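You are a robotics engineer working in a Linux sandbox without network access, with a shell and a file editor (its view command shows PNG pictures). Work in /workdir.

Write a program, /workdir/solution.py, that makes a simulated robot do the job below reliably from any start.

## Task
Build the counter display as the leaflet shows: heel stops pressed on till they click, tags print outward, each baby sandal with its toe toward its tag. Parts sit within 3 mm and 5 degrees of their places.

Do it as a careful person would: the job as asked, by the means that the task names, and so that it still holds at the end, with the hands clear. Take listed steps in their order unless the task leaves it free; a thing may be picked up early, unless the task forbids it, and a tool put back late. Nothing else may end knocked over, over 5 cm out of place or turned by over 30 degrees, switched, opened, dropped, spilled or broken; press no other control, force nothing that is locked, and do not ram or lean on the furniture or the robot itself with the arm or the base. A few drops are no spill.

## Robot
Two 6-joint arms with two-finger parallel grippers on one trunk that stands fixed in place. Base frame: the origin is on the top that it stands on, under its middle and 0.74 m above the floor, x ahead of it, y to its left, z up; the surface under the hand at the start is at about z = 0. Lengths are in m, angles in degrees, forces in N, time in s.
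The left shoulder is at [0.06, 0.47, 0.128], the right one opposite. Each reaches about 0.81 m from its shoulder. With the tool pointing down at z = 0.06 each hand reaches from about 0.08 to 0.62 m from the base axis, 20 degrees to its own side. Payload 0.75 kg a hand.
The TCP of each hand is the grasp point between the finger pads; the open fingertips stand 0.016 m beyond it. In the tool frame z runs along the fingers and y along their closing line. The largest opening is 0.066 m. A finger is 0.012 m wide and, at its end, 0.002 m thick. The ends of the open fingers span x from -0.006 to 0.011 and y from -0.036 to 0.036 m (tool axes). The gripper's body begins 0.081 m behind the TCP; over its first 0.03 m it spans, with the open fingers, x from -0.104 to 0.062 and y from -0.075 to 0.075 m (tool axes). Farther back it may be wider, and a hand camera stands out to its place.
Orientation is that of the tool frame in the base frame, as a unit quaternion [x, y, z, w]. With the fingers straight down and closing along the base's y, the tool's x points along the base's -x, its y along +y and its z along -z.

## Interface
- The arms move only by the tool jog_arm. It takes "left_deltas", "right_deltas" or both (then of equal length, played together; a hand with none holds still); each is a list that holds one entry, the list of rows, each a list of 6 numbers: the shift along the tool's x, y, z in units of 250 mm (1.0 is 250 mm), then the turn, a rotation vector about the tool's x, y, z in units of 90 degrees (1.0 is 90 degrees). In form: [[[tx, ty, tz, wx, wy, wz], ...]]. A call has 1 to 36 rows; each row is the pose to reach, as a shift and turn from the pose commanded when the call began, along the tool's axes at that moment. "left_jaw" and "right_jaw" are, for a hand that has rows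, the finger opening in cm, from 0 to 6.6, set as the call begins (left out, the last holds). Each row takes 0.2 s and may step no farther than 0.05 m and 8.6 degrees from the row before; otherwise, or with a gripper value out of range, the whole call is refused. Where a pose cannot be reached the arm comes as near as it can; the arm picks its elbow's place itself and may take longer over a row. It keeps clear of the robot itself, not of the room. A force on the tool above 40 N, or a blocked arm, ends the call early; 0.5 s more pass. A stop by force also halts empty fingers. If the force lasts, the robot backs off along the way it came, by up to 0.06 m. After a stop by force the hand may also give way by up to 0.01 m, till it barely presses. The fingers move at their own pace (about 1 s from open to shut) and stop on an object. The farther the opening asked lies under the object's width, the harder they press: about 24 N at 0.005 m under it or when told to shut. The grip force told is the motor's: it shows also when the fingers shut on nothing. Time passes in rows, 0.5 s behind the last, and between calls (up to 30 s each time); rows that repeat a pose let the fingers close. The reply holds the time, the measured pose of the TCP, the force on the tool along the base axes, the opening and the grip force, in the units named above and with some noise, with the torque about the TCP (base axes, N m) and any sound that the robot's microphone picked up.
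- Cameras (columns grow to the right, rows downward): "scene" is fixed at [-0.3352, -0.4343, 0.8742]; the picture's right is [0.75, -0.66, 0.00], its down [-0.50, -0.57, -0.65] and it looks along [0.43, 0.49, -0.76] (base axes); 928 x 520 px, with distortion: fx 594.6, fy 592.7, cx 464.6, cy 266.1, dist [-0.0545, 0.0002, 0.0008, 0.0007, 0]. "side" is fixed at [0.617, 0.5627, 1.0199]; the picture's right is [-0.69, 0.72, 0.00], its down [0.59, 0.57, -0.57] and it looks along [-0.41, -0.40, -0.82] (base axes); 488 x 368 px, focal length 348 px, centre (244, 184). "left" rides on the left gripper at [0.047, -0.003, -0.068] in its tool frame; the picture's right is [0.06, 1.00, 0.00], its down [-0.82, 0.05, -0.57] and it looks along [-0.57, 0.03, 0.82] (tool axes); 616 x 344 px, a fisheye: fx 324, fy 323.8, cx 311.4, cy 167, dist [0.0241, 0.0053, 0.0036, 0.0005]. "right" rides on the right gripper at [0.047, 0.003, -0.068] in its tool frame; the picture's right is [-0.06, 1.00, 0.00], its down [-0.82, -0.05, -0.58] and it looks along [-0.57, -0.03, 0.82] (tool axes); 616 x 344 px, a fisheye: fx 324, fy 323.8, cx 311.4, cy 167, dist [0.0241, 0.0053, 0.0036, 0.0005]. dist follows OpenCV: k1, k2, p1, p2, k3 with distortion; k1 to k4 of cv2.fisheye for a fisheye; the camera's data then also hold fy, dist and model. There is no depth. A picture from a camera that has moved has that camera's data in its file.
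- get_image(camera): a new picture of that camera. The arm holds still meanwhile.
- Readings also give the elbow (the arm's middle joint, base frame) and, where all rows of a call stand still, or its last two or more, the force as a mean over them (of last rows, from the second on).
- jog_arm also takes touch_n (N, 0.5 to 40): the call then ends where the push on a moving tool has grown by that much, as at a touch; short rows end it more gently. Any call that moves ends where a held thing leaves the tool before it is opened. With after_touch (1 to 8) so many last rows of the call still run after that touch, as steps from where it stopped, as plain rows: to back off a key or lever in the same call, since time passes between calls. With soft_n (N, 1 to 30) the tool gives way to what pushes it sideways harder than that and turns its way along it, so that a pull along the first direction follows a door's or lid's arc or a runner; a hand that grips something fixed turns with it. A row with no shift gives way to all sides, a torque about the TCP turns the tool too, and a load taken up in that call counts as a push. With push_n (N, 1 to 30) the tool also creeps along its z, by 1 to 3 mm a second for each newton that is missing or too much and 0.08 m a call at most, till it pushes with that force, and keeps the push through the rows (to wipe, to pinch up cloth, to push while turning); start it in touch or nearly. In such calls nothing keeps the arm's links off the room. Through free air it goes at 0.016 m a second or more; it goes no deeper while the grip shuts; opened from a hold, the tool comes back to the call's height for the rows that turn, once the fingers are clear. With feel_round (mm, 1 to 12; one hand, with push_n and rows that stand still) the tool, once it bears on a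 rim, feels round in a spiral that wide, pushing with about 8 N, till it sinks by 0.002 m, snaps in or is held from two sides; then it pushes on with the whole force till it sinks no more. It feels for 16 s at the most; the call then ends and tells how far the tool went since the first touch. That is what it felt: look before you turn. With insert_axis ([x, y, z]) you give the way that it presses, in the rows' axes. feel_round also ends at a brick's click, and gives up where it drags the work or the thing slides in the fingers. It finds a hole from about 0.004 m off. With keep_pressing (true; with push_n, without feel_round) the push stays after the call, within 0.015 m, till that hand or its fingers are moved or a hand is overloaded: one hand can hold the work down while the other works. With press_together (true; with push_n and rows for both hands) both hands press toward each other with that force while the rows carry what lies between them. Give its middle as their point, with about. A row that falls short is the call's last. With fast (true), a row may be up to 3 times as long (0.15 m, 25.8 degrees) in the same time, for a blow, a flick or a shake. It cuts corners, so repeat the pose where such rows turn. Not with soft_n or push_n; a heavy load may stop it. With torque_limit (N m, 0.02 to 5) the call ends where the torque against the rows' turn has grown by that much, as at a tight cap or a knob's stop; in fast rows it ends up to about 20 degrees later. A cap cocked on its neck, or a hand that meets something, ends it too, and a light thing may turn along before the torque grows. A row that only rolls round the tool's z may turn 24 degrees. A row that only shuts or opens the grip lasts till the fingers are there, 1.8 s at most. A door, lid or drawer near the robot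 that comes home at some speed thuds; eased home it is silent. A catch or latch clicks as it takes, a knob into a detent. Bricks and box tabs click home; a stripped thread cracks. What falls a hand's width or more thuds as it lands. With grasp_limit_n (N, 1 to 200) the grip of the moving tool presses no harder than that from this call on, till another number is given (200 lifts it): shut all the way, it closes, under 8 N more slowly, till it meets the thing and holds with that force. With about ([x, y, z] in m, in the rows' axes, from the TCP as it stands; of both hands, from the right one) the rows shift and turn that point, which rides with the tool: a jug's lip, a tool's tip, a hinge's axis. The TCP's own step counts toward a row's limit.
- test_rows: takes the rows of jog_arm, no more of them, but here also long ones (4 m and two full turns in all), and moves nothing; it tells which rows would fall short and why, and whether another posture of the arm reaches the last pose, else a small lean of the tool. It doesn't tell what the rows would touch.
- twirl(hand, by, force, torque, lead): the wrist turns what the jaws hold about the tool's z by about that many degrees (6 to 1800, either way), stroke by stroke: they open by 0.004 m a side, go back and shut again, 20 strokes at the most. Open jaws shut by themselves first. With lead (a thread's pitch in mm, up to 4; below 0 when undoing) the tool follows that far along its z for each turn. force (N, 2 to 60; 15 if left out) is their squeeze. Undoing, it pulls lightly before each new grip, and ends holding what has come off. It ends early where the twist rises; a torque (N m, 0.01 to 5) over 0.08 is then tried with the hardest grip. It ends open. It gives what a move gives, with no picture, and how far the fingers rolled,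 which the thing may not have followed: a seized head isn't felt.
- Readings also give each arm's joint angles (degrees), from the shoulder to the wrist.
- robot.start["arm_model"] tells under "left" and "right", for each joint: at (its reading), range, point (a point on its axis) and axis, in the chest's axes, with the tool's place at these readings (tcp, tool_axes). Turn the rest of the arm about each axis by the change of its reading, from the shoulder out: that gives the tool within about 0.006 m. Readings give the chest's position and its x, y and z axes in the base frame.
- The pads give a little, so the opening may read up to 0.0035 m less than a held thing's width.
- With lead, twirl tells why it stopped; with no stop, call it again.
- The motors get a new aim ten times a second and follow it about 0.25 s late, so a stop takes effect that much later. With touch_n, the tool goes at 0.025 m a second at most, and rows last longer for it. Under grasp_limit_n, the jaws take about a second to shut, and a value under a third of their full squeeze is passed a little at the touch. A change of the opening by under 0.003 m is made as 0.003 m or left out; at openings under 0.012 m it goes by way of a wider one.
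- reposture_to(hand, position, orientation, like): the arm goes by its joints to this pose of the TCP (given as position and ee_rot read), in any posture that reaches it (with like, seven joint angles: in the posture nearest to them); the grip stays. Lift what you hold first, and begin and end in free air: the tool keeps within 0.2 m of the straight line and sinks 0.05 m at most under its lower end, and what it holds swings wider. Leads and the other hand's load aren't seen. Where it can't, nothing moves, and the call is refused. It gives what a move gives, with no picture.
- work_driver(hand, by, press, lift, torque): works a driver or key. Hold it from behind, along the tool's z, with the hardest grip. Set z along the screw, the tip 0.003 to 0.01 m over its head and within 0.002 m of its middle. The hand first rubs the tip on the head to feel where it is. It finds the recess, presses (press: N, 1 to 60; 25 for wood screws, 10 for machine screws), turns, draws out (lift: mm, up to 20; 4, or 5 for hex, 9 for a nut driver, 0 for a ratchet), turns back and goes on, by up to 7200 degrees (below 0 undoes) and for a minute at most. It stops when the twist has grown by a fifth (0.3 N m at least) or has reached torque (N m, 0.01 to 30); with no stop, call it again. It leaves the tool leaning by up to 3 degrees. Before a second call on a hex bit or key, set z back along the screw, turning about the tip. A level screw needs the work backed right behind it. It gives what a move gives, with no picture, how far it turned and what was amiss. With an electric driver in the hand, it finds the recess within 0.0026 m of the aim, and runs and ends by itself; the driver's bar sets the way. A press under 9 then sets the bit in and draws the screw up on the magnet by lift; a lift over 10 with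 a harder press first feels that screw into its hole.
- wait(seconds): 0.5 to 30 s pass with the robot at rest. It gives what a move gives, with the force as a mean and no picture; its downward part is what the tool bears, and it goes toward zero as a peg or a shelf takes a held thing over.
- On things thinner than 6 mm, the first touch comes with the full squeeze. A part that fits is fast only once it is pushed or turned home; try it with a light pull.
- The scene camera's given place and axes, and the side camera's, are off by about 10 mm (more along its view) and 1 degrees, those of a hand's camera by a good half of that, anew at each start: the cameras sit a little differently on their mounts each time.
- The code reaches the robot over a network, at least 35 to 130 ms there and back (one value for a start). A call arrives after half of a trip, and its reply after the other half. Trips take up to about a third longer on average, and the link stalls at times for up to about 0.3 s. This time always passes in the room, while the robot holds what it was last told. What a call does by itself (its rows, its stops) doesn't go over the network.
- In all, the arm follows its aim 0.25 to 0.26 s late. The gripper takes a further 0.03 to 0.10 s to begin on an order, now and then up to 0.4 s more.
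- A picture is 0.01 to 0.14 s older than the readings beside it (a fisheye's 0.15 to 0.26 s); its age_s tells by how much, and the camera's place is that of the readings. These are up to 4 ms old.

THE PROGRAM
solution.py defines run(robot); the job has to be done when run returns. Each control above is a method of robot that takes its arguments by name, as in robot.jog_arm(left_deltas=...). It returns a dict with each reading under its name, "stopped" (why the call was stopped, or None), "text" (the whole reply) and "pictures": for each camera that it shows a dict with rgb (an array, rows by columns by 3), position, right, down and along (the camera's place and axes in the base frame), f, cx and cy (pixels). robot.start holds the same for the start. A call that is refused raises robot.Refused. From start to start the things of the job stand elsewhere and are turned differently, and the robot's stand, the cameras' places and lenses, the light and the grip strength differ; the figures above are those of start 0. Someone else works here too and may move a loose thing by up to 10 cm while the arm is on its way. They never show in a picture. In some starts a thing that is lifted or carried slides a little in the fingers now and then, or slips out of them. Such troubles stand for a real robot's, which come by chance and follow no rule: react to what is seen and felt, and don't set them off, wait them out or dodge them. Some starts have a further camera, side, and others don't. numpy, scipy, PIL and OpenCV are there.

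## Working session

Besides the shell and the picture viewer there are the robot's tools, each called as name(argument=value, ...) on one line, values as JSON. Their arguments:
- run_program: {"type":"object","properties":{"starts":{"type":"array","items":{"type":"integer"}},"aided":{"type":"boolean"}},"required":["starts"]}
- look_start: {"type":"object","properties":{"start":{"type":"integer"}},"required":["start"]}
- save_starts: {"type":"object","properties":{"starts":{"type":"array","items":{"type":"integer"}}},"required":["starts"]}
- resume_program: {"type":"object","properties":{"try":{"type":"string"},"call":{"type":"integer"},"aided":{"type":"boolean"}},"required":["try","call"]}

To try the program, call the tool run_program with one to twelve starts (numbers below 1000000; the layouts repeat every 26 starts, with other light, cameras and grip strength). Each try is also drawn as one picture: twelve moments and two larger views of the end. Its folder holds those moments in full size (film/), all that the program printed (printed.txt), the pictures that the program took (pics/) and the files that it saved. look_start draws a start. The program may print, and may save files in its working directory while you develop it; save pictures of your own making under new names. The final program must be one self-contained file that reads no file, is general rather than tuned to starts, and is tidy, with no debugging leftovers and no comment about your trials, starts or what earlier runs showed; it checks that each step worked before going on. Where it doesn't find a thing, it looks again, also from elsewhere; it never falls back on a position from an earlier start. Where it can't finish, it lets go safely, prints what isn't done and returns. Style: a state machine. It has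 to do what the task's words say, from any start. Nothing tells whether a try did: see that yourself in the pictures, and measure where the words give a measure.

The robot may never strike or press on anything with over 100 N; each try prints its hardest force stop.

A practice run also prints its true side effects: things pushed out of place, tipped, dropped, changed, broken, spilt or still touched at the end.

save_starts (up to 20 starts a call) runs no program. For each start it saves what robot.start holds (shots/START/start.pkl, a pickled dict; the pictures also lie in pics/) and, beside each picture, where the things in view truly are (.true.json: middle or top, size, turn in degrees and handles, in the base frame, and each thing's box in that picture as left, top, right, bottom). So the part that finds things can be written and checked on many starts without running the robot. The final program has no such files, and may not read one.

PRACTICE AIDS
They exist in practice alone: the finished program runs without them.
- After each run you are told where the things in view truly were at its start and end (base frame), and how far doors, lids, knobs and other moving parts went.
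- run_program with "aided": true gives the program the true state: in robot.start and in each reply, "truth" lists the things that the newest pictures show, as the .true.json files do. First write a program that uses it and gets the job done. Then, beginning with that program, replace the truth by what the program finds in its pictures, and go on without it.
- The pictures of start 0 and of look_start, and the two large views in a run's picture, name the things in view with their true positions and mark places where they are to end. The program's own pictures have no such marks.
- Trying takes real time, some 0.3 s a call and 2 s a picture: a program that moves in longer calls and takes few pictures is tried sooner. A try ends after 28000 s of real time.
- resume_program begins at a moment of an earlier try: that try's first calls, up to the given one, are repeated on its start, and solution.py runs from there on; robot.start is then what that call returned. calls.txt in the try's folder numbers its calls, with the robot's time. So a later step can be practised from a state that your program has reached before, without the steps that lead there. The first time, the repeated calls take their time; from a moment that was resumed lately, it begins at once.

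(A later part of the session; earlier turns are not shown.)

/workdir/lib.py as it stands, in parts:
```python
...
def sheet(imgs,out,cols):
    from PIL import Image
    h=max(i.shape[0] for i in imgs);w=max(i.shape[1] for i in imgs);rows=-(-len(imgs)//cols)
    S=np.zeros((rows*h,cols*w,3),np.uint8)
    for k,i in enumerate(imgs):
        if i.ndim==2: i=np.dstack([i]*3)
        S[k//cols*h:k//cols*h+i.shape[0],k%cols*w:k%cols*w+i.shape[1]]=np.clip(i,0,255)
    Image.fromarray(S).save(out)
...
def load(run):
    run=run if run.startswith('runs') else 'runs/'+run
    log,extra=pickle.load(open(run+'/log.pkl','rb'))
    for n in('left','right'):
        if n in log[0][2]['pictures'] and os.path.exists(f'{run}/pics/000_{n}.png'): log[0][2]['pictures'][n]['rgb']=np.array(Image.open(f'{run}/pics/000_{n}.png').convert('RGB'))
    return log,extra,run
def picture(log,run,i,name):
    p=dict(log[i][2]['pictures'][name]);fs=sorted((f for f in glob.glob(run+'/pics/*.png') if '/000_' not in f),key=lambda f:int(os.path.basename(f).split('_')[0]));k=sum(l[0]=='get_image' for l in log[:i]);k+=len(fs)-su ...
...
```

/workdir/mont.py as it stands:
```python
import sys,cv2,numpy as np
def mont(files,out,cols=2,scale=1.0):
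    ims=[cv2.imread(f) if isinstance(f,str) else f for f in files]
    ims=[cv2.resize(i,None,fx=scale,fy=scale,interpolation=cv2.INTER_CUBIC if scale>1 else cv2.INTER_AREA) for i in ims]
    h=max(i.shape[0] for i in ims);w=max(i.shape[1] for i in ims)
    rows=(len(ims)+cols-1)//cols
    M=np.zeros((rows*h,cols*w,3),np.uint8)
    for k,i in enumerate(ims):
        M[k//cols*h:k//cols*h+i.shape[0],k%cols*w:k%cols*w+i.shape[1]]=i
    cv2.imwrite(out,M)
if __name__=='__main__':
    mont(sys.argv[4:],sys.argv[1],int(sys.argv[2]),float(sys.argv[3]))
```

```bash
cd /workdir; grep -v "miss\|down\|sink" runs/019_start5/notes.txt | sed -n '/MOVE heel/,$p' | cut -c1-190
```

```text
288 t486 MOVE heel stop (451.6 -392.0 -0.3 | 0.0 -0.0 -14.4) -> relay (124.0 100.0 0.0 | 0.0 0.0 75.0) right tilt 10 10 open 34 cost 0.0 0.0
291 t500   confirm v70 28/32 [ 1.6  1.  -1.5  0.  -0.   0. ]
296 t506   grip 0.0186 32.9 [ 1.3 -5.2 -0.4]
298 t508   hold v71 16/16 [ 0.   0.1 -0.6  0.  -0.5 -0. ]
301 t517   hold v72 15/16 [ 0.2  0.   1.  -0.1 -1.4  0. ]
304 t522   set [ 2.4  1.3 -1.6  0.2 -0.2 -0.4] [-1.1, -10.7, 3.6] 33.4
308 t526   confirm v73 18/32 [ 0.7  0.8  1.9 -0.   0.1 -0. ]
308 t526 TROUBLE the heel stop did not stay where it was put
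316 t543    still shelf 64/78 paint 1.00 view 1.0 [ 0.3 -0.3  0.3 -0.   0.  -0.2]
316 t543    still green sandal 109/129 paint 0.81 view 1.0 [ 0.2 -0.2 -0.1 -0.  -0.   0.2]
316 t543    still heel stop 63/63 paint 0.75 view 2.0 [ 2.2  1.8 -0.  -0.  -0.  -6.9]
316 t543 MOVE heel stop (124.0 100.0 0.0 | 0.0 0.0 75.0) -> heel stop in the left column left tilt 0 0 open 34 cost 0.0 0.0
318 t547   confirm v76 23/32 [ 2.6  0.9 -2.3 -0.1 -0.  -0. ]
323 t554   grip 0.0186 32.7 [ 5.5  1.6 -0.7]
325 t556   hold v77 12/14 [-0.8 -0.   0.3  0.1 -1.2  0. ]
328 t562   hold v78 14/14 [ 0.3  0.  -0.3 -0.   0.4  0. ]
328 t562   seat v78 24/28 [ 1.3 -1.3  0.4 -0.   0.  -0.1]
335 t570   hold v79 12/14 [ 0.2  0.  -0.2 -0.1  0.3  0. ]
335 t570   set [ 0.1 -0.3  1.5  0.6  0.5 -0.3] [-4.6, 4.5, 0.0] 3.4
339 t575   seat v80 25/30 [ 1.2 -1.1  0.4  0.   0.  -0.1]
339 t575   verify heel stop v80 27/32 [ 0.8 -0.9 -3.8 -0.   0.3  0. ]
339 t575 PRESS left (38.6 -3.0 34.5 | 161.1 0.0 90.0) 0.13874497725031934
341 t578   seat v81 46/56 [ 0.5 -1.3  0.9  0.   0.  -0.4]
346 t586   press [ 0.1 -0.7  0.8 -0.2 -0.3 -0.4] [-1.4, 2.4, 13.5] [-0.05, -0.29, 0.0] 0.066
347 t587   press [ 0.1 -0.4  0.7 -0.2 -0.1 -0.4] [-1.4, 3.4, 17.3] [-0.1, -0.43, -0.05] 0.066
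348 t588   ! jog_arm None heard: snap
348 t588   press [-0.6  0.2  0.3 -0.   0.5 -0.5] [-1.0, 1.6, 20.1] [-0.07, -0.56, -0.13] 0.066
351 t591   seat v82 49/62 [ 0.6 -0.8  0.7  0.  -0.  -0.2]
351 t591   verify heel stop v82 30/30 [ 0.9 -1.  -2.  -0.3  0.3  0. ]
351 t591   seat v82 19/19 [ 0.6 -0.3  0.1  0.  -0.  -0. ]
351 t591   verify shelf v82 49/62 [-0.  -0.4  0.7  0.2 -0.1 -0.2]
351 t591 MOVE heel stop (389.2 -285.8 -0.6 | 0.0 -0.0 -9.1) -> heel stop in the middle column right tilt 20 20 open 34 cost 0.0 1.8
354 t599   confirm v83 25/32 [ 0.5  0.3 -1.6  0.  -0.   0. ]
359 t606   grip 0.0188 32.7 [-0.5 -2.3 -1.4]
361 t608   hold v84 18/18 [-0.7 -0.4  1.1  0.1 -3.2 -0. ]
365 t622   hold v85 17/18 [ 0.3  0.1 -0.3 -0.1 -0.8 -0. ]
365 t622   seat v85 19/19 [ 0.8 -0.1  0.   0.  -0.  -0.1]
372 t630   hold v86 16/23 [ 0.8 -0.8 -0.2  0.3 -0.5  0.1]
372 t630   set [ 0.1  2.1  4.4 -0.5  0.8  0.1] [-2.1, -3.0, 2.7] 2.9
376 t634   seat v87 26/34 [ 0.6 -0.1  0.5  0.  -0.  -0.2]
376 t634   verify heel stop v87 30/32 [-0.1 -0.2 -1.9 -0.1  1.3  0. ]
376 t634 PRESS right (38.0 2.0 36.1 | -160.0 18.9 -83.3) 0.35232426110142023
378 t640   seat v88 22/46 [ 0.7  1.1  0.1 -0.1  0.  -0.1]
385 t650   press [ 1.   1.9  1.6 -0.  -0.3  0.4] [-1.7, -3.2, 11.8] [0.0, -0.38, 0.0] 0.0656
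386 t652   press [ 1.2  1.8  1.5 -0.  -0.3  0.5] [-1.8, -1.7, 17.7] [-0.02, -0.45, 0.0] 0.0656
387 t653   press [ 1.1  0.7  1.4 -0.4 -0.1  0.5] [-2.4, -2.7, 20.9] [0.04, -0.6, 0.04] 0.0658
388 t654   ! jog_arm None heard: snap
388 t654   press [ 0.1 -0.6  1.  -0.6  0.6  0.8] [-4.2, -7.7, 23.4] [0.05, -0.75, 0.04] 0.0656
391 t657   seat v89 20/46 [ 0.5  0.2  0.  -0.1 -0.1  0.3]
391 t657   verify heel stop v89 28/30 [ 1.7  1.4 -1.2  0.1 -0.9  0. ]
391 t657   seat v89 2/2 [ 0.1  0.  -0.  -0.  -0.  -0. ]
391 t657   verify shelf v89 24/47 [ 0.3  0.1  0.2 -1.1 -0.1  0.6]
391 t657 MOVE heel stop (307.3 -339.3 -0.6 | 0.0 -0.1 -4.1) -> heel stop in the right column right tilt 10 10 open 34 cost 0.0 0.2
393 t662   confirm v90 28/32 [ 0.8  0.9 -1.4  0.  -0.   0. ]
398 t668   grip 0.0188 32.5 [ 2.3 -3.2 -0.5]
400 t670   hold v91 16/16 [-0.5  0.  -0.3  0.1  0.1 -0. ]
403 t677   hold v92 15/16 [ 0.3  0.1 -0.2 -0.1 -1.   0. ]
403 t677   seat v92 13/28 [ 0.6  0.4  0.7  0.   0.  -0.2]
408 t682   hold v93 15/16 [ 0.  -0.   0.1 -0.1 -1.3  0. ]
408 t682   set [ 0.6  1.4  1.9  0.5 -0.2  0.1] [-6.0, -7.3, -2.6] 3.7
412 t686   seat v94 20/26 [ 0.8  0.5 -0.2 -0.   0.  -0.2]
412 t686   verify heel stop v94 26/32 [ 0.4  1.2 -1.7  0.5  1.  -0.1]
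412 t686 PRESS right (38.6 3.0 34.5 | -161.1 0.0 -90.0) 0.1030625418387055
414 t689   seat v95 33/54 [ 0.5  0.1  0.7  0.   0.  -0.1]
419 t697   press [ 0.1  0.5  0.9  0.  -0.6  0.3] [0.4, 1.0, 14.9] [-0.18, -0.24, -0.02] 0.066
420 t698   press [ 0.4  0.2  0.7 -0.1 -0.3  0.1] [0.9, 0.5, 20.3] [-0.22, -0.43, -0.05] 0.066
421 t700   press [ 0.4 -0.1  0.9 -0.2 -0.3  0.1] [-0.7, -2.1, 21.9] [-0.03, -0.61, 0.02] 0.066
422 t701   ! jog_arm None heard: snap
422 t701   press [-0.2 -0.3  0.4 -0.1  0.1  0.1] [-0.9, 0.2, 27.7] [-0.19, -0.57, -0.04] 0.0656
425 t704   seat v96 34/56 [ 0.4 -1.2  1.3  0.  -0.   0.6]
425 t704   verify heel stop v96 28/30 [ 1.5  1.5 -2.3  0.1 -0.4  0. ]
425 t704   seat v96 4/4 [ 0.2  0.1 -0.1  0.  -0.   0. ]
425 t704   verify shelf v96 34/56 [ 0.9 -1.1  1.7  0.5  0.8  0.8]
425 t704 MOVE red tag (356.2 -381.0 0.9 | -0.0 -0.1 33.7) -> relay (124.0 -20.0 0.0 | 0.0 0.0 90.0) right tilt 0 0 open 58 cost 0.0 0.0
427 t708   confirm v97 40/44 [ 1.3  0.7 -2.3  0.  -0.1  0.2]
432 t715   grip 0.0428 33.0 [-0.9 -0.8 -1.3]
434 t716   hold v98 25/25 [-0.1  0.  -0.2  0.1 -0.7 -0.2]
436 t723   hold v99 25/25 [ 0.   0.   0.  -0.  -0.2  0.1]
439 t727   set [ 1.7 -0.4 -1.6  0.1 -0.1  0.1] [0.5, -2.1, 5.2] 32.7
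443 t731   confirm v100 40/44 [ 1.7 -1.5 -2.5  0.1  0.   0.3]
443 t731 MOVE red tag (125.7 -21.5 -2.5 | 0.0 -0.1 90.3) -> red tag in the left column left tilt 10 10 open 58 cost 0.1 0.3
446 t742   confirm v101 44/44 [ 0.1 -2.5 -0.2 -0.  -0.  -0.2]
451 t749   grip 0.0428 32.9 [-1.3 -0.4 -1.8]
453 t751   hold v102 21/21 [-0.3 -0.  -0.1  0.1 -0.2 -0.1]
455 t757   hold v103 11/21 [ 0. -0.  0.  0. -0. -0.]
455 t757   seat v103 75/76 [-0.4  0.1  0.  -0.1  0.  -0. ]
463 t768   set [ 1.8 -2.4  5.  -0.4 -0.5 -0.3] [-1.0, 2.2, 17.7] 33.4
465 t769   hold v104 13/23 [-0.3 -0.3  0.4  0.3  2.1 -0. ]
465 t769   seat v104 69/69 [-0.1  0.   0.  -0.   0.  -0. ]
469 t775   set [-0.5 -0.5 -1.3 -0.2  0.3 -0.1] [0.1, 0.7, 2.6] 33.0
473 t779   seat v105 74/83 [-0.2  0.3  0.  -0.   0.   0. ]
473 t779   verify red tag v105 17/31 [-0.1 -0.8 -1.3 -0.1  0.3 -0.3]
473 t779 MOVE blue tag (468.9 -211.8 -0.3 | -0.0 -0.0 82.3) -> blue tag in the middle column right tilt 20 20 open 58 cost 0.3 0.6
477 t791   confirm v106 42/44 [ 0.4  1.6 -1.1  0.2 -0.1 -0.4]
482 t798   grip 0.0428 32.7 [-0.4 -1.  -1.6]
484 t799   hold v107 28/28 [ 0.4  0.1 -0.8  0.2 -1.7 -0.3]
487 t810   hold v108 28/28 [ 0.   0.   0.   0.  -0.2  0. ]
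487 t810   seat v108 100/103 [ 0.1  0.5 -0.  -0.1 -0.1  0. ]
492 t817   set [ 1.2  0.  -0.8 -0.1 -0.3  0.3] [0.9, 5.8, 8.9] 33.0
496 t821   seat v109 86/90 [-0.   0.3 -0.1 -0.1 -0.1  0.1]
496 t821   verify blue tag v109 30/31 [ 0.6  0.3 -1.7  0.6  0.4  0.9]
496 t821 MOVE green tag (465.5 -320.9 -0.1 | 0.0 0.1 -177.2) -> green tag in the right column right tilt 30 30 open 58 cost 0.8 1.4
499 t831   confirm v110 27/27 [-1.2  0.3 -0.8 -0.   0.  -0. ]
504 t838   grip 0.0428 33.1 [ 0.1 -1.3 -0.3]
506 t840   hold v111 29/30 [ 0.1  0.1 -0.8  0.3 -2.1 -0.1]
509 t853   hold v112 30/30 [ 0.1 -0.   0.1  0.  -0.4  0.1]
509 t853   seat v112 67/68 [ 0.   0.8  0.2 -0.1 -0.1  0.1]
516 t863   set [ 1.4  0.6 -0.7 -0.1 -0.1  0.3] [-0.3, -0.2, 5.0] 33.1
520 t867   seat v113 59/61 [ 0.2  0.6  0.2  0.  -0.1  0. ]
520 t867   verify green tag v113 26/31 [ 0.7  0.9 -1.7 -0.3  0.3  0. ]
520 t867 MOVE red sandal (252.3 -251.3 -1.0 | 0.0 -0.1 0.9) -> relay (124.0 88.0 0.0 | 0.0 0.0 -90.0) right tilt 0 0 open 49 cost 0.4 0.5
523 t877   confirm v114 51/73 [-0.1  0.7  0.2  0.   0.1 -0.3]
528 t884   grip 0.033 33.1 [-0.8  0.2 -1.2]
530 t886   hold v115 35/62 [-2.5 -2.9  2.1  0.7 -0.4  1.3]
533 t894   hold v116 37/56 [-1.   0.5  1.  -2.6 -0.   1.3]
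533 t894 MOVE red sandal (121.8 83.9 15.1 | -2.8 -1.4 -91.1) -> relay (100.0 112.0 0.0 | 0.0 0.0 -60.0) right tilt 2 2 open 49 cost 0.4 0.4
535 t900   hold v117 37/56 [-0.2  0.   0.1 -0.4 -0.1  0.2]
538 t904   set [-1.9  0.1 -3.   0.2  0.2  0.2] [0.1, 2.4, 1.3] 33.0
542 t909   confirm v118 52/75 [-0.2 -4.3 -0.4 -0.  -0.   3.4]
542 t909 MOVE red sandal (99.8 107.7 -0.4 | 0.0 -0.0 -56.6) -> red sandal in the left column left tilt 0 0 open 49 cost 0.1 0.1
545 t919   confirm v119 50/61 [ 0.1 -0.2  0.   0.1 -0.1  0.3]
550 t927   grip 0.0328 31.7 [-0.3 -0.  -0.6]
552 t929   hold v120 32/55 [ 0.6  2.  -0.2  0.4  1.1  0.2]
554 t935   hold v121 36/61 [-0.3  0.5  0.2 -0.7 -0.4 -1.5]
554 t935   seat v121 0/0 [0. 0. 0. 0. 0. 0.]
560 t943   set [ 1.  -2.1  0.7 -0.5 -0.1 -0.4] [-2.7, 2.4, 8.0] 32.3
564 t948   seat v122 37/37 [ 0.6 -0.4  0.4 -0.  -0.  -0.2]
564 t948   verify red sandal v122 47/70 [ 0.7 -2.4  0.1  0.1  0.3 -1.3]
564 t948 MOVE red sandal (317.1 134.3 72.5 | 0.1 0.3 -0.8) -> red sandal in the left column left tilt 0 0 open 49 cost 0.1 0.1
566 t950   confirm v123 54/78 [ 0.3  0.3 -0.4  0.  -0.5 -0.1]
571 t957   grip 0.033 31.8 [-0.7 -0.1 -1.3]
573 t960   hold v124 33/61 [-0.2  2.7  0.5 -2.5  0.  -0.8]
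575 t962   hold v125 34/59 [ 0.4  1.2 -0.7 -1.2  0.7  0.5]
575 t962 MOVE red sandal (314.3 137.1 100.1 | 1.2 0.6 0.1) -> red sandal in the left column left tilt 4 4 open 49 cost 0.1 0.1
575 t962   seat v125 0/0 [0. 0. 0. 0. 0. 0.]
579 t968   set [ 0.5  0.5  1.  -0.5 -0.2  0.2] [-1.2, 2.3, 8.2] 31.4
583 t972   seat v126 35/35 [ 0.4  1.   0.4 -0.  -0.   0.1]
583 t972   verify red sandal v126 55/84 [-0.6 -3.8  0.6 -0.2  0.4 -0.4]
583 t972 MOVE red sandal (315.6 134.3 73.0 | -0.2 0.4 0.3) -> red sandal in the left column left tilt 0 0 open 49 cost 0.1 0.1
585 t974   confirm v127 57/82 [ 0.4  0.1 -0.8  0.  -0.4  0.3]
590 t982   grip 0.0328 32.6 [-0.5 -0.5 -1.6]
592 t984   hold v128 33/54 [ 0.  -0.7  0.4  2.3 -0.1  0.4]
594 t986   hold v129 31/54 [-0.1  0.3  0.   0.6 -0.3  0.5]
594 t986   seat v129 0/0 [0. 0. 0. 0. 0. 0.]
601 t996   set [ 1.2 -2.5  0.1 -0.3 -0.2  0.1] [-4.2, 3.5, 9.7] 33.3
605 t1002   seat v130 38/38 [ 0.8  1.5  0.5 -0.  -0.  -0.2]
605 t1002   verify red sandal v130 53/75 [ 0.1 -0.1 -0.1  0.3 -0.1  0.8]
605 t1002 MOVE blue sandal (200.0 -369.0 -1.1 | -0.0 0.1 89.5) -> relay (88.0 124.0 0.0 | 0.0 0.0 -45.0) right tilt 10 10 open 49 cost 0.2 0.5
608 t1010   confirm v131 45/84 [-0.3  0.9  0.6 -0.  -0.  -1. ]
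613 t1017   grip 0.0332 32.3 [-0.2 -0.4 -0. ]
615 t1019   hold v132 38/78 [ 0.4  2.3  1.2  1.4  1.4 -0.8]
618 t1030   hold v133 41/83 [-0.5 -0.5  1.8  0.6 -1.8 -0.2]
621 t1035   set [-0.8  0.1 -1.2  0.3  0.3 -0.3] [0.5, 1.3, 2.7] 31.1
625 t1039   confirm v134 53/80 [-0.  -0.2 -0.3 -0.   0.1 -1. ]
625 t1039 MOVE blue sandal (88.0 123.8 -0.3 | -0.1 0.0 -46.0) -> blue sandal in the middle column left tilt 0 0 open 49 cost 0.0 0.1
628 t1050   confirm v135 50/76 [ 0.  -0.  -0.  -0.1  0.  -0.1]
633 t1057   grip 0.0332 31.7 [ 0.1  0.7 -1. ]
635 t1059   hold v136 44/79 [ 1.1  0.6  1.2  4.9 -0.6  2.2]
635 t1059 MOVE blue sandal (86.9 126.8 65.9 | -4.3 -0.1 -48.3) -> blue sandal in the middle column left tilt 5 5 open 49 cost 0.0 0.1
637 t1066   hold v137 35/80 [-0.1 -0.8  0.1  1.5 -0.   0.4]
637 t1066   seat v137 1/1 [ 0.  -0.2  0.   0.  -0.  -0. ]
645 t1077   set [ 1.  -1.1  0.5 -0.1  0.1 -0.2] [-0.9, -0.7, 7.1] 31.0
649 t1082   seat v138 21/21 [ 1.2  0.3  0.4 -0.  -0.   0.3]
649 t1082   verify blue sandal v138 44/85 [-1.6  3.1 -0.5  0.2  0.6 -0.1]
649 t1082 MOVE blue sandal (316.3 55.5 106.9 | 0.3 0.6 0.9) -> blue sandal in the middle column left tilt 1 0 open 49 cost 0.1 0.1
651 t1084   confirm v139 44/77 [ 0.2 -0.2  0.6 -0.3 -0.7 -0.5]
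656 t1091   grip 0.0332 31.8 [-0.2  0.3  0.6]
658 t1093   hold v140 37/82 [ 0.3  2.2  0.7 -0.9  0.9 -0.6]
660 t1095   hold v141 38/82 [ 0.2  0.4 -0.4  1.2  0.1  0.1]
660 t1095   seat v141 0/0 [0. 0. 0. 0. 0. 0.]
669 t1108   set [-0.5  0.3  0.1  0.3  0.2 -0.3] [-2.5, 3.4, 11.3] 31.6
673 t1113   seat v142 38/38 [ 0.9 -0.1  0.3  0.  -0.   0.3]
673 t1113   verify blue sandal v142 45/78 [-0.4 -0.7 -0.2 -0.5 -0.6 -1.3]
673 t1113 MOVE green sandal (185.6 -161.8 -0.4 | -0.0 -0.0 -12.9) -> green sandal in the right column right tilt 0 0 open 49 cost 0.2 0.1
676 t1120   confirm v143 68/80 [ 1.2  0.   0.1 -0.  -0.1  0.1]
681 t1127   grip 0.0328 31.3 [-0.6 -0.1 -0.3]
683 t1129   hold v144 36/62 [-1.   1.1  1.4 -0.8 -0.5  0.3]
685 t1134   hold v145 39/64 [ 0.1  1.5 -0.3 -2.8 -0.2 -1.6]
685 t1134   seat v145 0/0 [0. 0. 0. 0. 0. 0.]
693 t1145   set [-0.9  0.1  0.1  0.1  0.3  0.4] [-2.6, -3.0, 7.7] 31.9
697 t1150   seat v146 24/24 [ 0.2 -0.1 -0.  -0.  -0.   0.3]
697 t1150   verify green sandal v146 56/87 [-3.2 -2.9  0.7 -0.4  0.  -1.5]
697 t1150 MOVE green sandal (314.8 -36.0 142.6 | -0.4 0.0 -0.5) -> green sandal in the right column right tilt 10 10 open 49 cost 0.3 0.1
699 t1152   confirm v147 52/76 [-0.2 -0.1  0.5 -0.1  0.3  0.1]
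704 t1160   grip 0.0332 31.7 [-1.1  0.  -0.1]
706 t1162   hold v148 36/59 [-1.3  1.3  1.1 -1.7 -1.2  1.6]
708 t1164   hold v149 31/62 [-0.7 -0.   0.7 -0.3 -0.6  0.3]
708 t1164   seat v149 0/0 [0. 0. 0. 0. 0. 0.]
714 t1173   set [ 1.1  1.7 -0.3 -0.  -0.2  0.1] [-1.3, -0.9, 8.0] 31.6
718 t1178   seat v150 28/28 [ 0.5 -0.2  0.2 -0.  -0.   0.3]
718 t1178   verify green sandal v150 45/77 [-2.5 -1.3  1.3  0.   0.4  1.3]
718 t1178 MOVE green sandal (315.7 -34.5 143.4 | 0.0 0.4 2.3) -> green sandal in the right column right tilt 10 10 open 49 cost 0.3 0.1
720 t1180   confirm v151 54/78 [ 0.5 -0.2 -0.3  0.  -0.6  0.1]
725 t1187   grip 0.033 31.1 [ 0.  -0.   3.1]
727 t1189   hold v152 33/61 [-1.4  2.2  1.2 -0.2 -0.8 -2. ]
727 t1189 MOVE green sandal (315.9 -33.9 217.5 | 0.3 -0.6 4.1) -> green sandal in the right column right tilt 10 9 open 49 cost 0.3 0.1
729 t1192   hold v153 28/56 [-0.   0.1  0.  -1.   0.1 -0.2]
729 t1192   seat v153 0/0 [0. 0. 0. 0. 0. 0.]
735 t1201   set [ 0.9  0.9  0.3  0.4 -0.6 -0.3] [-2.0, -1.9, 10.5] 31.3
739 t1205   seat v154 32/32 [ 0.5 -0.5  0.1  0.  -0.   0.3]
739 t1205   verify green sandal v154 44/71 [-0.6 -1.6 -0.2  0.1 -0.  -2.4]
744 t1215   plate v156 77/84 [ 0.8  0.6 -0.1 -0.   0.1  0.2]
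744 t1215    still green sandal 77/118 paint 0.78 view 1.0 [ 0.2 -2.8 -0.  -0.   0.  -2. ]
744 t1215    still red sandal 95/140 paint 0.97 view 2.0 [ 0.6  1.  -0.4 -0.   0.   0.4]
744 t1215    still blue sandal 152/269 paint 0.83 view 2.0 [ 0.  -0.8 -0.1 -0.  -0.  -0.7]
744 t1215    still tall post 55/63 paint 1.00 view 1.0 [ 0.3  0.5 -0.1 -0.  -0.  -9.9]
744 t1215    still blue tag 55/58 paint 0.17 view 2.0 [-0.2 -0.  -0.7  0.   0.   0.2]
744 t1215    still green tag 26/29 paint 0.65 view 1.0 [-0.5  0.1 -0.  -0.  -0.  -0.6]
744 t1215    still red tag 46/60 paint 0.82 view 2.0 [ 0.7 -0.6 -0.4 -0.  -0.  -1.2]
745 t1218 END cpu 86
```

View /workdir/runs/019_start5/film.png

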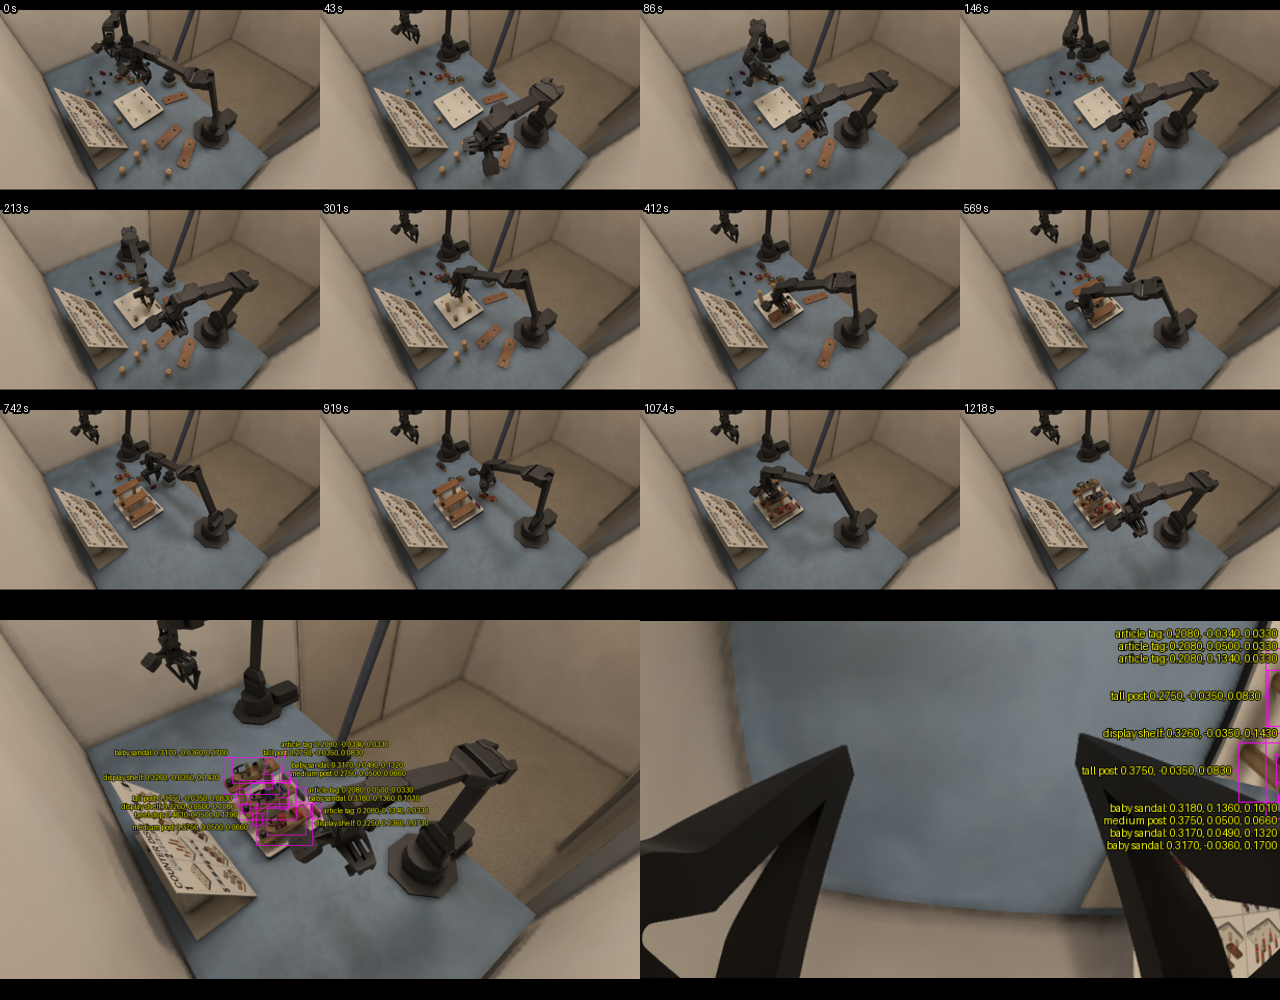

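```bash
cd /workdir; grep -v "miss\|down\|sink" runs/019_start6/notes.txt | sed -n '/MOVE heel/,$p' | cut -c1-190 | head -130
cat > t6.py <<'E'
"""t6.py run idx... [c=cols] [s=scale]"""
exec(open('lib.py').read())
opt=dict(a.split('=') for a in sys.argv[2:] if '=' in a);run=glob.glob('runs/'+sys.argv[1])[0]
log,extra,run=load(run)
def img(k,scale=float(opt.get('s',2))):
    i,n,q,_=extra['views'][k];rgb=picture(log,run,i,n)['rgb'];im=cv2.resize(rgb,None,fx=scale,fy=scale,interpolation=cv2.INTER_CUBIC)
    im=(255*(im/255)**.75).astype(np.uint8)
    for lab,i,uv in extra['fits']:
        if i==k and 'raw' not in opt:
            for u in (uv+.5)*scale-.5: cv2.circle(im,tuple(int(round(x*16)) for x in u),16,{'hold':(0,255,0),'seat':(255,0,0),'confirm':(0,255,255)}.get(lab,(255,255,0)),-1,cv2.LINE_AA,4)
    cv2.putText(im,str(k),(5,20),0,.7,(255,255,255),2)
    if 'crop' in opt: a=[int(int(x)*scale) for x in opt['crop'].split(',')];im=im[a[1]:a[3],a[0]:a[2]]
    return im
sheet([img(int(k)) for k in sys.argv[2:] if '=' not in k],'v/a.png',int(opt.get('c',2)))
E
```

```text
72 t161 MOVE heel stop (471.1 31.6 -0.5 | -0.0 -0.0 11.9) -> relay (124.0 100.0 0.0 | 0.0 0.0 -75.0) left tilt 10 10 open 34 cost 0.0 0.0
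75 t182   confirm v34 23/32 [ 0.3 -2.  -2.2 -0.  -0.  -0.1]
80 t188   grip 0.0189 26.0 [ 0.1 -0.4  0.6]
82 t190   hold v35 13/15 [-1.2  0.1 -1.1 -0.  -1.6  0. ]
84 t196   hold v36 14/15 [ 0.4  0.1 -0.5 -0.  -0.6  0. ]
87 t200   set [ 0.9 -0.1 -1.2 -0.3 -0.1  0.2] [-0.4, 0.3, 5.4] 25.4
91 t204   confirm v37 19/32 [ 1.4 -0.8 -0.5 -0.  -0.   0. ]
91 t204 TROUBLE the heel stop did not stay where it was put
100 t219    still shelf 82/82 paint 1.00 view 1.0 [ 0.3 -0.1 -0.1 -0.   0.   0.2]
100 t219    still shelf 210/222 paint 1.00 view 2.8 [-0.1  0.2  0.3 -0.   0.  -0. ]
100 t219    still green sandal 161/194 paint 0.83 view 1.3 [ 0.  -0.4  0.1  0.  -0.   0.4]
100 t219    still tall post 48/48 paint 1.00 view 0.8 [ 0.8 -0.6 -0.   0.   0.   0.1]
100 t219    still short post 64/65 paint 0.99 view 1.9 [ 1.  -0.2 -0.2  0.  -0.  -6.7]
100 t219    still tall post 67/67 paint 1.00 view 1.0 [ 0.4 -0.1 -0.1 -0.  -0.  -4.5]
100 t219    still medium post 75/78 paint 1.00 view 1.5 [ 0.3 -0.4  0.1 -0.   0.   7.8]
100 t219    still heel stop 31/31 paint 0.87 view 1.0 [-0.1  0.4 -0.1 -0.  -0.  -0. ]
100 t219    still heel stop 85/86 paint 0.77 view 3.0 [  0.9   1.2  -1.   -0.   -0.  -17.4]
100 t219 MOVE short post (482.6 245.9 0.3 | 0.0 -0.1 -5.6) -> short post in the left column left tilt 0 0 open 40 cost 0.1 0.0
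102 t224   confirm v41 39/41 [ 0.6 -0.8 -0.2 -0.  -0.1 -0. ]
107 t230   grip 0.0249 25.8 [ 0.8  0.2 -0.4]
109 t232   hold v42 18/18 [ 0.1  0.   0.1 -0.3 -1.1 -0. ]
111 t235   hold v43 15/18 [ 0.  -0.   0.  -0.  -0.2 -0. ]
111 t235   seat v43 13/13 [ 0.7 -0.4 -0.3  0.   0.   0. ]
115 t241   set [-0.   0.1  0.4  0.3  0.2 -0. ] [0.7, 0.2, 8.5] 26.1
119 t245   seat v44 30/30 [ 0.7 -0.6 -0.2  0.   0.  -0. ]
119 t245   verify short post v44 28/41 [-0.1 -0.1 -0.5 -0.3  0.7  0. ]
119 t245 MOVE short post (362.0 -130.4 0.1 | -0.0 -0.0 4.0) -> short post in the left column left tilt 30 30 open 40 cost 0.2 0.4
121 t248   confirm v45 17/18 [-0.7 -0.   0.2  0.   0.  -0. ]
126 t255   grip 0.0235 25.9 [ 0.2  1.7 -6.1]
128 t257   hold v46 25/31 [-1.1  0.1 -0.3 -0.3 -0.   0.1]
128 t257 MOVE short post (363.7 -130.2 61.8 | 0.5 0.4 -55.6) -> short post in the left column left tilt 29 29 open 40 cost 0.2 0.5
130 t262   hold v47 24/31 [ 0.1 -0.   0.  -0.2 -1.1  0.1]
130 t262   seat v47 59/62 [ 0.5 -0.2  0.7 -0.   0.1  0. ]
134 t267   set [-0.5 -0.6 13.4 -0.1  0.  -0.2] [0.0, -0.6, 8.9] 26.3
136 t269   hold v48 26/31 [-0.2  0.   0.1  0.1  0.7 -0. ]
136 t269   seat v48 64/67 [ 1.  -0.2  1.  -0.   0.  -0. ]
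145 t281   set [ 0.  -1.2 -0.7 -0.   0.2 -0.1] [-1.6, 3.5, 10.3] 25.9
149 t286   seat v49 103/103 [ 0.5 -0.5  0.6 -0.1  0.  -0.1]
149 t286   verify short post v49 12/12 [ 0.1 -0.6 -0.5  0.   0.3 -0. ]
149 t286 MOVE medium post (574.7 464.5 0.8 | 0.0 -0.1 -0.4) -> medium post in the middle column left tilt 0 0 open 40 cost 0.0 0.0
151 t291   confirm v50 54/55 [ 0.9 -0.3 -0.2  0.1 -0.1  0.1]
156 t298   grip 0.0244 26.0 [ 0.   0.5 -1.6]
158 t300   hold v51 25/26 [-0.4  0.5  0.2  0.6 -0.1  0. ]
160 t306   hold v52 22/29 [-1.5  0.   1.5  0.1  1.4  0. ]
160 t306   seat v52 24/24 [ 0.4 -0.7  0.1 -0.  -0.   0. ]
170 t319   set [ 0.9 -0.8  0.8  0.1 -0.1 -0.1] [0.1, -1.8, 2.7] 25.5
174 t325   seat v53 41/41 [ 0.1 -0.8 -0.1  0.  -0.  -0. ]
174 t325   verify medium post v53 34/55 [ 0.   0.2 -1.   0.1  0.3  0. ]
174 t325 MOVE medium post (450.8 351.3 -0.4 | 0.1 -0.1 -3.3) -> medium post in the middle column left tilt 15 15 open 40 cost 0.1 0.0
176 t328   confirm v54 53/56 [-0.  -0.9  0.3 -0.   0.1  0. ]
181 t335   grip 0.0246 25.8 [-0.7 -0.8 -1.1]
183 t337   hold v55 29/29 [-0.3  0.   0.1 -0.6 -0.2 -0.2]
185 t342   hold v56 15/29 [-0.3  0.1  0.3  0.  -0.1  0. ]
185 t342   seat v56 48/48 [ 0.3 -0.3  0.1  0.  -0.  -0.1]
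189 t348   set [-0.3  0.1 -0.2  0.2  0.2  0. ] [2.2, -3.8, 8.3] 26.2
193 t353   seat v57 72/72 [ 0.3 -0.1  0.   0.  -0.  -0.1]
193 t353   verify medium post v57 50/55 [ 2.7 -0.3 -0.5 -0.  -2.4 -0. ]
193 t353 MOVE tall post (399.4 402.5 -0.5 | 0.1 -0.2 -2.4) -> tall post in the right column left tilt 15 15 open 40 cost 0.0 0.0
195 t357   confirm v58 32/32 [ 0.  -0.3  0.5 -0.   0.   0. ]
200 t364   grip 0.0244 26.3 [-0.1 -1.8 -0.7]
202 t366   hold v59 37/42 [ 0.1 -0.  -0.3 -0.7 -0.6  0.2]
204 t372   hold v60 30/42 [ 0.1 -0.  -0.1  0.1 -0.4 -0. ]
204 t372   seat v60 14/14 [-0.1 -0.9  0.3 -0.  -0.  -0. ]
214 t385   set [ 0.7 -1.3  0.2 -0.1 -0.1  0.1] [5.7, -7.0, 3.5] 25.9
218 t390   seat v61 3/3 [ 0.  -0.8  0.2 -0.  -0.  -0.1]
218 t390   verify tall post v61 24/24 [-0.  -0.8  0.2  0.1 -0.2  0. ]
218 t390 MOVE tall post (573.1 362.4 1.9 | -0.0 -0.1 -6.1) -> tall post in the right column left tilt 15 15 open 40 cost 0.0 0.0
220 t393   confirm v62 37/38 [ 1.6 -1.3 -1.   0.   0.   0. ]
225 t400   grip 0.0244 26.0 [ 0.3  0.3 -0.7]
227 t403   hold v63 36/42 [ 0.   0.1  0.6  0.1 -0.  -0. ]
229 t409   hold v64 26/42 [-0.1 -0.  -0.  -0.  -1.1  0. ]
229 t409   seat v64 18/18 [-0.2 -0.8  0.2 -0.   0.   0. ]
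235 t418   set [ 0.8 -2.3  0.6 -0.3 -0.1 -0.4] [1.9, -3.6, 9.8] 25.7
239 t423   seat v65 18/18 [-0.4 -0.9  0.  -0.   0.   0. ]
239 t423   verify tall post v65 25/27 [-0.5 -0.1 -0.6 -0.2  0.2  0. ]
239 t423 MOVE shelf (317.8 280.5 0.0 | -0.0 0.0 -5.6) -> shelf in the left column left tilt 0 0 open 66 cost 0.0 0.1
241 t427   confirm v66 50/52 [ 1.1 -0.2  0.1  0.  -0.1 -0.2]
246 t433   grip 0.0572 25.8 [-1.2  0.5 -1.2]
248 t435   hold v67 43/47 [-0.7  0.2 -0.  -0.  -0.1  0.1]
250 t438   hold v68 42/47 [ 0.1 -0.  -0.   0.  -0.   0. ]
250 t438   seat v68 2/2 [ 0.2 -0.   0.1  0.  -0.  -0. ]
253 t442   set [-0.4 -0.3  8.2 -0.1  0.1 -0.1] [-3.5, 4.5, 13.4] 25.8
255 t444   hold v69 43/47 [-0.1  0.  -0.1  0.1 -0.  -0. ]
255 t444   seat v69 2/2 [ 0.4 -0.1  0.4 -0.  -0.  -0. ]
262 t453   set [ 0.4 -0.3  0.5 -0.1  0.  -0.1] [3.7, -3.2, 4.6] 25.4
266 t457   seat v70 9/9 [ 0.5  0.2  0.1  0.  -0.  -0. ]
266 t457   verify shelf v70 48/52 [ 0.7 -0.3  0.4  0.1  0.5 -0.1]
266 t457 MOVE shelf (262.6 385.3 -0.2 | 0.1 -0.1 9.4) -> shelf in the middle column left tilt 0 0 open 66 cost 0.1 0.1
268 t460   confirm v71 50/52 [0.8 0.2 0.3 0.  0.  0.1]
273 t466   grip 0.0572 25.7 [-1.   0.6 -0.4]
275 t468   hold v72 42/47 [-0.4  0.2 -0.1  0.2 -0.   0.2]
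277 t473   hold v73 34/47 [ 0.2  0.   0.3  0.3 -0.3 -0. ]
277 t473   seat v73 9/9 [-0. -0.  0. -0. -0. -0.]
287 t486   set [ 0.3 -1.3  0.3 -0.2 -0.1  0. ] [3.9, -5.6, 3.9] 26.1
291 t490   seat v74 15/15 [ 0.4 -0.   0.2 -0.  -0.  -0. ]
291 t490   verify shelf v74 40/50 [ 0.6 -0.8  0.2 -0.3  0.   0.2]
291 t490 MOVE shelf (343.0 582.0 -0.4 | 0.0 -0.0 129.2) -> shelf in the right column left tilt 10 10 open 66 cost 0.2 0.4
293 t495   confirm v75 51/52 [ 0.1 -0.4  0.6  0.1  0.  -0. ]
298 t501   grip 0.0572 25.6 [ 0.4 -0.8 -0.6]
300 t503   hold v76 43/46 [-0.7  0.2 -0.2  0.1  0.1 -0.2]
303 t511   hold v77 38/46 [ 0.3 -0.1 -0.1 -0.  -0.   0. ]
303 t511   seat v77 0/0 [0. 0. 0. 0. 0. 0.]
309 t518   set [-0.3 -1.   0.7 -0.1  0.  -0. ] [4.3, -9.1, 6.5] 25.4
313 t522   seat v78 10/10 [-0.5 -0.1  0.2 -0.   0.  -0. ]
313 t522   verify shelf v78 48/52 [-0.8 -0.8  0.6 -0.2 -0.6 -0.2]
313 t522 MOVE heel stop (124.0 100.0 0.0 | 0.0 0.0 -75.0) -> heel stop in the left column left tilt 0 0 open 34 cost 0.0 0.0
315 t529   confirm v79 17/31 [ 1.1 -0.5 -0.1  0.  -0.   0. ]
315 t529 TROUBLE the heel stop is not where it was
324 t544    still shelf 106/126 paint 1.00 view 1.5 [-0.6 -0.3  0.2  0.  -0.  -0.1]
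324 t544    still green sandal 154/192 paint 0.82 view 1.2 [ 0.4 -1.3 -0.1 -0.  -0.   0.2]
324 t544    still heel stop 31/31 paint 0.74 view 1.0 [ 0.1 -0.4 -0.1 -0.  -0.   0. ]
324 t544 found [('heel stop', '(125.2 100.5 -2.1 | -0.0 -0.0 16.0)')]
324 t544 MOVE heel stop (125.2 100.5 -2.1 | -0.0 -0.0 16.0) -> heel stop in the left column left tilt 0 0 open 34 cost 0.0 0.0
326 t549   confirm v83 26/31 [-0.2 -0.8 -2.4 -0.1 -0.  -0. ]
331 t556   grip 0.0189 26.0 [0.3 0.1 1.8]
333 t558   hold v84 14/15 [-0.5  0.4 -1.   0.  -1.8  0. ]
336 t564   hold v85 13/15 [ 0.2  0.  -0.3 -0.2  1.3  0. ]
336 t564   seat v85 15/20 [ 0.3 -0.9  0.3 -0.   0.   0. ]
342 t571   hold v86 13/15 [-0.6  0.2  1.  -0.1 -1.4  0. ]
342 t571   set [ 1.1 -0.2  0.4  0.1 -0.6 -0.2] [-5.6, 4.3, -0.4] 2.5
346 t576   seat v87 17/20 [-0.1 -0.6  0.1  0.   0.   0.2]
346 t576   verify heel stop v87 25/32 [ 0.5 -0.1 -2.3  0.3 -1.5  0.1]
346 t576 PRESS left (38.6 -3.0 34.5 | 161.1 0.0 90.0) 0.16357554726529425
348 t581   seat v88 33/44 [-1.1 -0.8  0.4  0.   0.1  0.2]
354 t589   press [ 2.4 -2.8  1.8 -0.1 -0.3 -0.5] [-1.8, 1.4, 17.2] [0.26, -0.16, 0.04] 0.066
355 t590   press [ 2.6 -2.3  1.5 -0.1 -0.1 -0.2] [-3.1, 2.9, 19.3] [0.1, -0.45, -0.04] 0.066
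356 t592   ! jog_arm None heard: snap
356 t592   press [ 2.2 -2.1  1.1 -0.1  0.1 -0.3] [-2.1, 3.4, 25.6] [-0.05, -0.42, -0.01] 0.0653
359 t595   seat v89 24/36 [-0.3 -0.4  0.7  0.   0.  -0.5]
359 t595   verify heel stop v89 27/30 [ 1.3 -1.1 -2.3 -0.3  0.3  0. ]
```

```bash
cd /workdir && grep -v "miss\|down\|sink" runs/019_start6/notes.txt | sed -n '/^359 /,$p' | cut -c1-170 | head -85; python3 t6.py 019_start6 34 37 79 83 crop=200,80,440,300 s=3 c=2
```

```text
359 t595   seat v89 24/36 [-0.3 -0.4  0.7  0.   0.  -0.5]
359 t595   verify heel stop v89 27/30 [ 1.3 -1.1 -2.3 -0.3  0.3  0. ]
359 t595   seat v89 6/9 [ 0.5 -0.   0.1  0.  -0.  -0.1]
359 t595   verify shelf v89 28/36 [ 0.3 -0.6  1.   0.4  1.2 -1. ]
359 t595 MOVE heel stop (530.6 -147.6 -1.3 | -0.0 -0.0 17.7) -> heel stop in the middle column right tilt 30 30 open 34 cost 0.0 2.0
362 t603   confirm v90 17/17 [-0.   0.8 -0.1  0.  -0.  -0. ]
367 t610   grip 0.0189 26.1 [-1.6  1.1 -1.2]
369 t612   hold v91 16/16 [-0.3 -0.1 -0.1 -0.  -1.7  0. ]
372 t618   hold v92 18/18 [-0.2  0.   0.3  0.1 -0.8 -0. ]
372 t618   seat v92 13/28 [-0.1  0.4  0.8  0.  -0.   0.1]
376 t622   hold v93 13/17 [-0.1 -0.  -0.  -0.1 -3.1  0. ]
376 t622   set [-0.   1.3  0.5  2.2 -0.9  0.2] [-6.2, -10.9, -1.6] 2.6
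380 t626   seat v94 0/11 [0. 0. 0. 0. 0. 0.]
380 t626   verify heel stop v94 4/26 [ 2.4  1.5 -0.3 -0.   0.5  0. ]
380 t626 TROUBLE the heel stop in the middle column is not there
386 t638    still blue tag 33/34 paint 0.98 view 1.0 [-0.2  6.3 -0.2  0.   0.  -1.9]
386 t638    still red tag 44/44 paint 0.93 view 1.0 [-0.3  0.7 -0.1 -0.   0.  -0.5]
386 t638    still heel stop 29/31 paint 0.28 view 1.0 [-0.6 -3.  -0.1 -0.  -0.  -0. ]
386 t638    still heel stop 31/31 paint 0.84 view 1.0 [ 0.1  0.6 -0.1 -0.   0.  -0. ]
386 t638    still heel stop 27/31 paint 0.46 view 1.0 [ 0.5 -1.4 -0.  -0.  -0.  -0. ]
386 t638 PRESS left (38.6 -3.0 34.5 | 161.1 0.0 90.0) 0.14744622911853092
388 t642   seat v96 28/42 [-1.2 -0.7  0.8  0.   0.  -0.2]
392 t647   press [ 0.6 -0.2  1.3  0.  -0.5 -0.2] [-1.7, 1.5, 13.6] [0.04, -0.12, 0.02] 0.066
393 t649   press [ 0.6  0.1  1.2  0.1 -0.5 -0.2] [-0.3, -0.5, 18.9] [0.13, -0.26, 0.05] 0.066
394 t650   ! jog_arm None heard: snap
394 t650   press [ 0.3  0.4  0.5  0.3  0.  -0. ] [-2.6, 3.1, 19.1] [-0.11, -0.35, -0.06] 0.0658
397 t653   seat v97 23/38 [-1.1 -0.7  0.7  0.   0.  -0.3]
397 t653   verify heel stop v97 29/30 [ 1.4 -1.  -2.2 -0.3 -0.   0. ]
397 t653   seat v97 14/14 [-0.3 -0.7  0.3 -0.   0.  -0. ]
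397 t653   verify shelf v97 25/38 [-0.2 -0.1  0.7  0.2  1.  -0.6]
397 t653 MOVE heel stop (309.0 -102.9 -0.7 | -0.0 -0.0 9.0) -> heel stop in the right column right tilt 20 20 open 34 cost 1.0 0.0
400 t660   confirm v98 19/25 [ 0.4 -0.  -0.9  0.  -0.  -0. ]
405 t667   grip 0.0185 26.0 [ 0.2  0.  -0.6]
407 t668   hold v99 17/17 [-0.6 -0.1  0.3  0.1 -0.4 -0. ]
410 t674   hold v100 16/17 [-0.   0.   0.1  0.1  0.2 -0. ]
410 t674   seat v100 11/19 [ 1.  -0.5  0.9  0.   0.  -0.3]
422 t688   hold v101 11/17 [ 0.   0.   0.3 -0.1 -1.7  0. ]
422 t688   set [ 1.3  0.8 -0.2  0.5 -0.6 -0.2] [-6.4, -8.3, -2.2] 2.6
426 t692   seat v102 10/10 [ 1.2 -0.6  0.3 -0.  -0.  -0. ]
426 t692   verify heel stop v102 20/25 [ 2.6  0.4 -0.7  0.3 -0.3  0. ]
426 t692 PRESS right (38.2 5.1 35.5 | -160.9 9.5 -86.7) 0.11623038465390718
428 t695   seat v103 14/31 [ 1.  -0.6  1.  -0.   0.  -0.1]
435 t706   press [ 1.   1.3  0.6  0.  -0.5  0.2] [-2.7, -5.9, 13.6] [-0.08, -0.5, -0.01] 0.066
436 t707   press [ 1.1  1.2  0.5  0.  -0.5  0.2] [2.9, 4.7, 22.6] [-0.41, -0.38, -0.09] 0.066
437 t708   ! jog_arm None heard: snap
437 t708   press [ 0.4 -0.  -0.4 -0.2  0.  -0. ] [1.9, 1.2, 26.1] [-0.31, -0.43, -0.04] 0.066
440 t711   seat v104 13/30 [ 0.5  0.1  0.8 -0.   0.  -0. ]
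440 t711   verify heel stop v104 27/28 [ 2.2  0.9 -1.1  0.1 -0.6  0. ]
440 t711   seat v104 0/0 [0. 0. 0. 0. 0. 0.]
440 t711   verify shelf v104 18/31 [ 1.5 -0.4  1.7  0.1  1.4  0.5]
440 t711 MOVE red tag (519.2 -241.9 -0.2 | 0.0 -0.1 20.4) -> relay (112.0 88.0 0.0 | 0.0 0.0 120.0) right tilt 0 0 open 58 cost 0.0 0.0
442 t716   confirm v105 44/44 [ 0.9  0.7 -1.8  0.  -0.   0.1]
447 t723   grip 0.0429 25.9 [ 0.3  0.1 -0.8]
449 t725   hold v106 26/26 [ 0.2 -0.1 -0.7  0.1 -0.5 -0. ]
452 t733   hold v107 28/28 [-0.1  0.   3.7 -0.1  0.2 -0. ]
456 t739   set [-0.6 -0.4 -2.9 -0.2  0.2 -0.1] [1.2, 2.7, 5.0] 26.2
460 t743   confirm v108 34/44 [-0.8 -1.4 -2.6  0.1  0.1  0.7]
460 t743 MOVE red tag (111.2 86.6 -2.6 | 0.0 -0.1 120.7) -> red tag in the left column left tilt 10 10 open 58 cost 0.1 0.3
463 t753   confirm v109 42/44 [ 0.3 -1.4 -0.8 -0.  -0.  -0.7]
468 t760   grip 0.0429 26.2 [-0.6  1.1 -0. ]
470 t761   hold v110 24/24 [ 0.6  0.3 -0.6 -0.  -0.1 -0.3]
473 t769   hold v111 11/24 [ 0.  -0.  -0.  -0.   0.1  0.1]
473 t769   seat v111 42/44 [-0.2 -0.3  0.2 -0.   0.  -0.1]
481 t780   set [-0.3 -0.9 -1.6  0.1  0.  -0.5] [-1.6, 1.1, 2.8] 25.9
485 t784   seat v112 47/57 [-0.3  0.1 -0.   0.   0.  -0. ]
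485 t784   verify red tag v112 17/31 [-0.1 -0.6 -1.5  0.1  0.4 -0.7]
485 t784 MOVE blue tag (394.7 -332.2 -0.2 | 0.0 -0.0 62.4) -> blue tag in the middle column right tilt 20 20 open 58 cost 0.5 0.7
489 t795   confirm v113 26/26 [ 0.5 -4.7 -1.5  0.  -0.   1.4]
494 t802   grip 0.0429 25.8 [-0.9  0.2 -1. ]
496 t803   hold v114 25/28 [-0.3 -0.1 -1.1  0.1 -1.7  0.1]
499 t815   hold v115 24/30 [-0.4  1.3  0.1 -0.2  9.5  0.3]
499 t815 MOVE blue tag (199.2 93.9 33.7 | -1.6 10.0 -0.2) -> blue tag in the middle column right tilt 28 28 open 58 cost 0.5 0.5
501 t817   hold v116 21/32 [ 2.9 -0.  -4.8  0.3  6.4  0.2]
501 t817 MOVE blue tag (195.9 92.4 35.5 | -2.1 6.9 -0.7) -> blue tag in the middle column right tilt 34 34 open 58 cost 0.5 0.6
503 t819   hold v117 19/30 [ 2.5  0.8 -3.5  0.1  3.6  0.8]
503 t819 MOVE blue tag (199.8 92.3 29.4 | -2.0 4.2 -1.1) -> relay (100.0 196.0 0.0 | 0.0 0.0 90.0) right tilt 38 38 open 58 cost 0.5 0.0
505 t826   hold v118 10/31 [-0.1  0.  -0.1  0.4  0.5 -0.6]
507 t828   hold v119 10/31 [-0.1  0.  -0.1  0.4  0.5 -0.6]
509 t830   hold v120 10/31 [-0.1  0.  -0.1  0.4  0.5 -0.7]
511 t831   hold v121 10/31 [-0.1  0.  -0.1  0.4  0.5 -0.6]
513 t833   hold v122 10/31 [-0.1  0.  -0.1  0.4  0.5 -0.7]
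515 t834   hold v123 10/31 [-0.1  0.  -0.1  0.4  0.5 -0.6]
517 t836   hold v124 11/31 [-1.  -0.   0.9  0.4 -0.9 -0.7]
519 t838   hold v125 25/29 [ -6.   -1.6   5.3   0.5 -18.1  -0.5]
519 t838 MOVE blue tag (99.2 206.8 6.8 | -0.2 -15.9 90.0) -> relay (112.0 160.0 0.0 | 0.0 0.0 90.0) right tilt 19 19 open 58 cost 0.5 0.0
```

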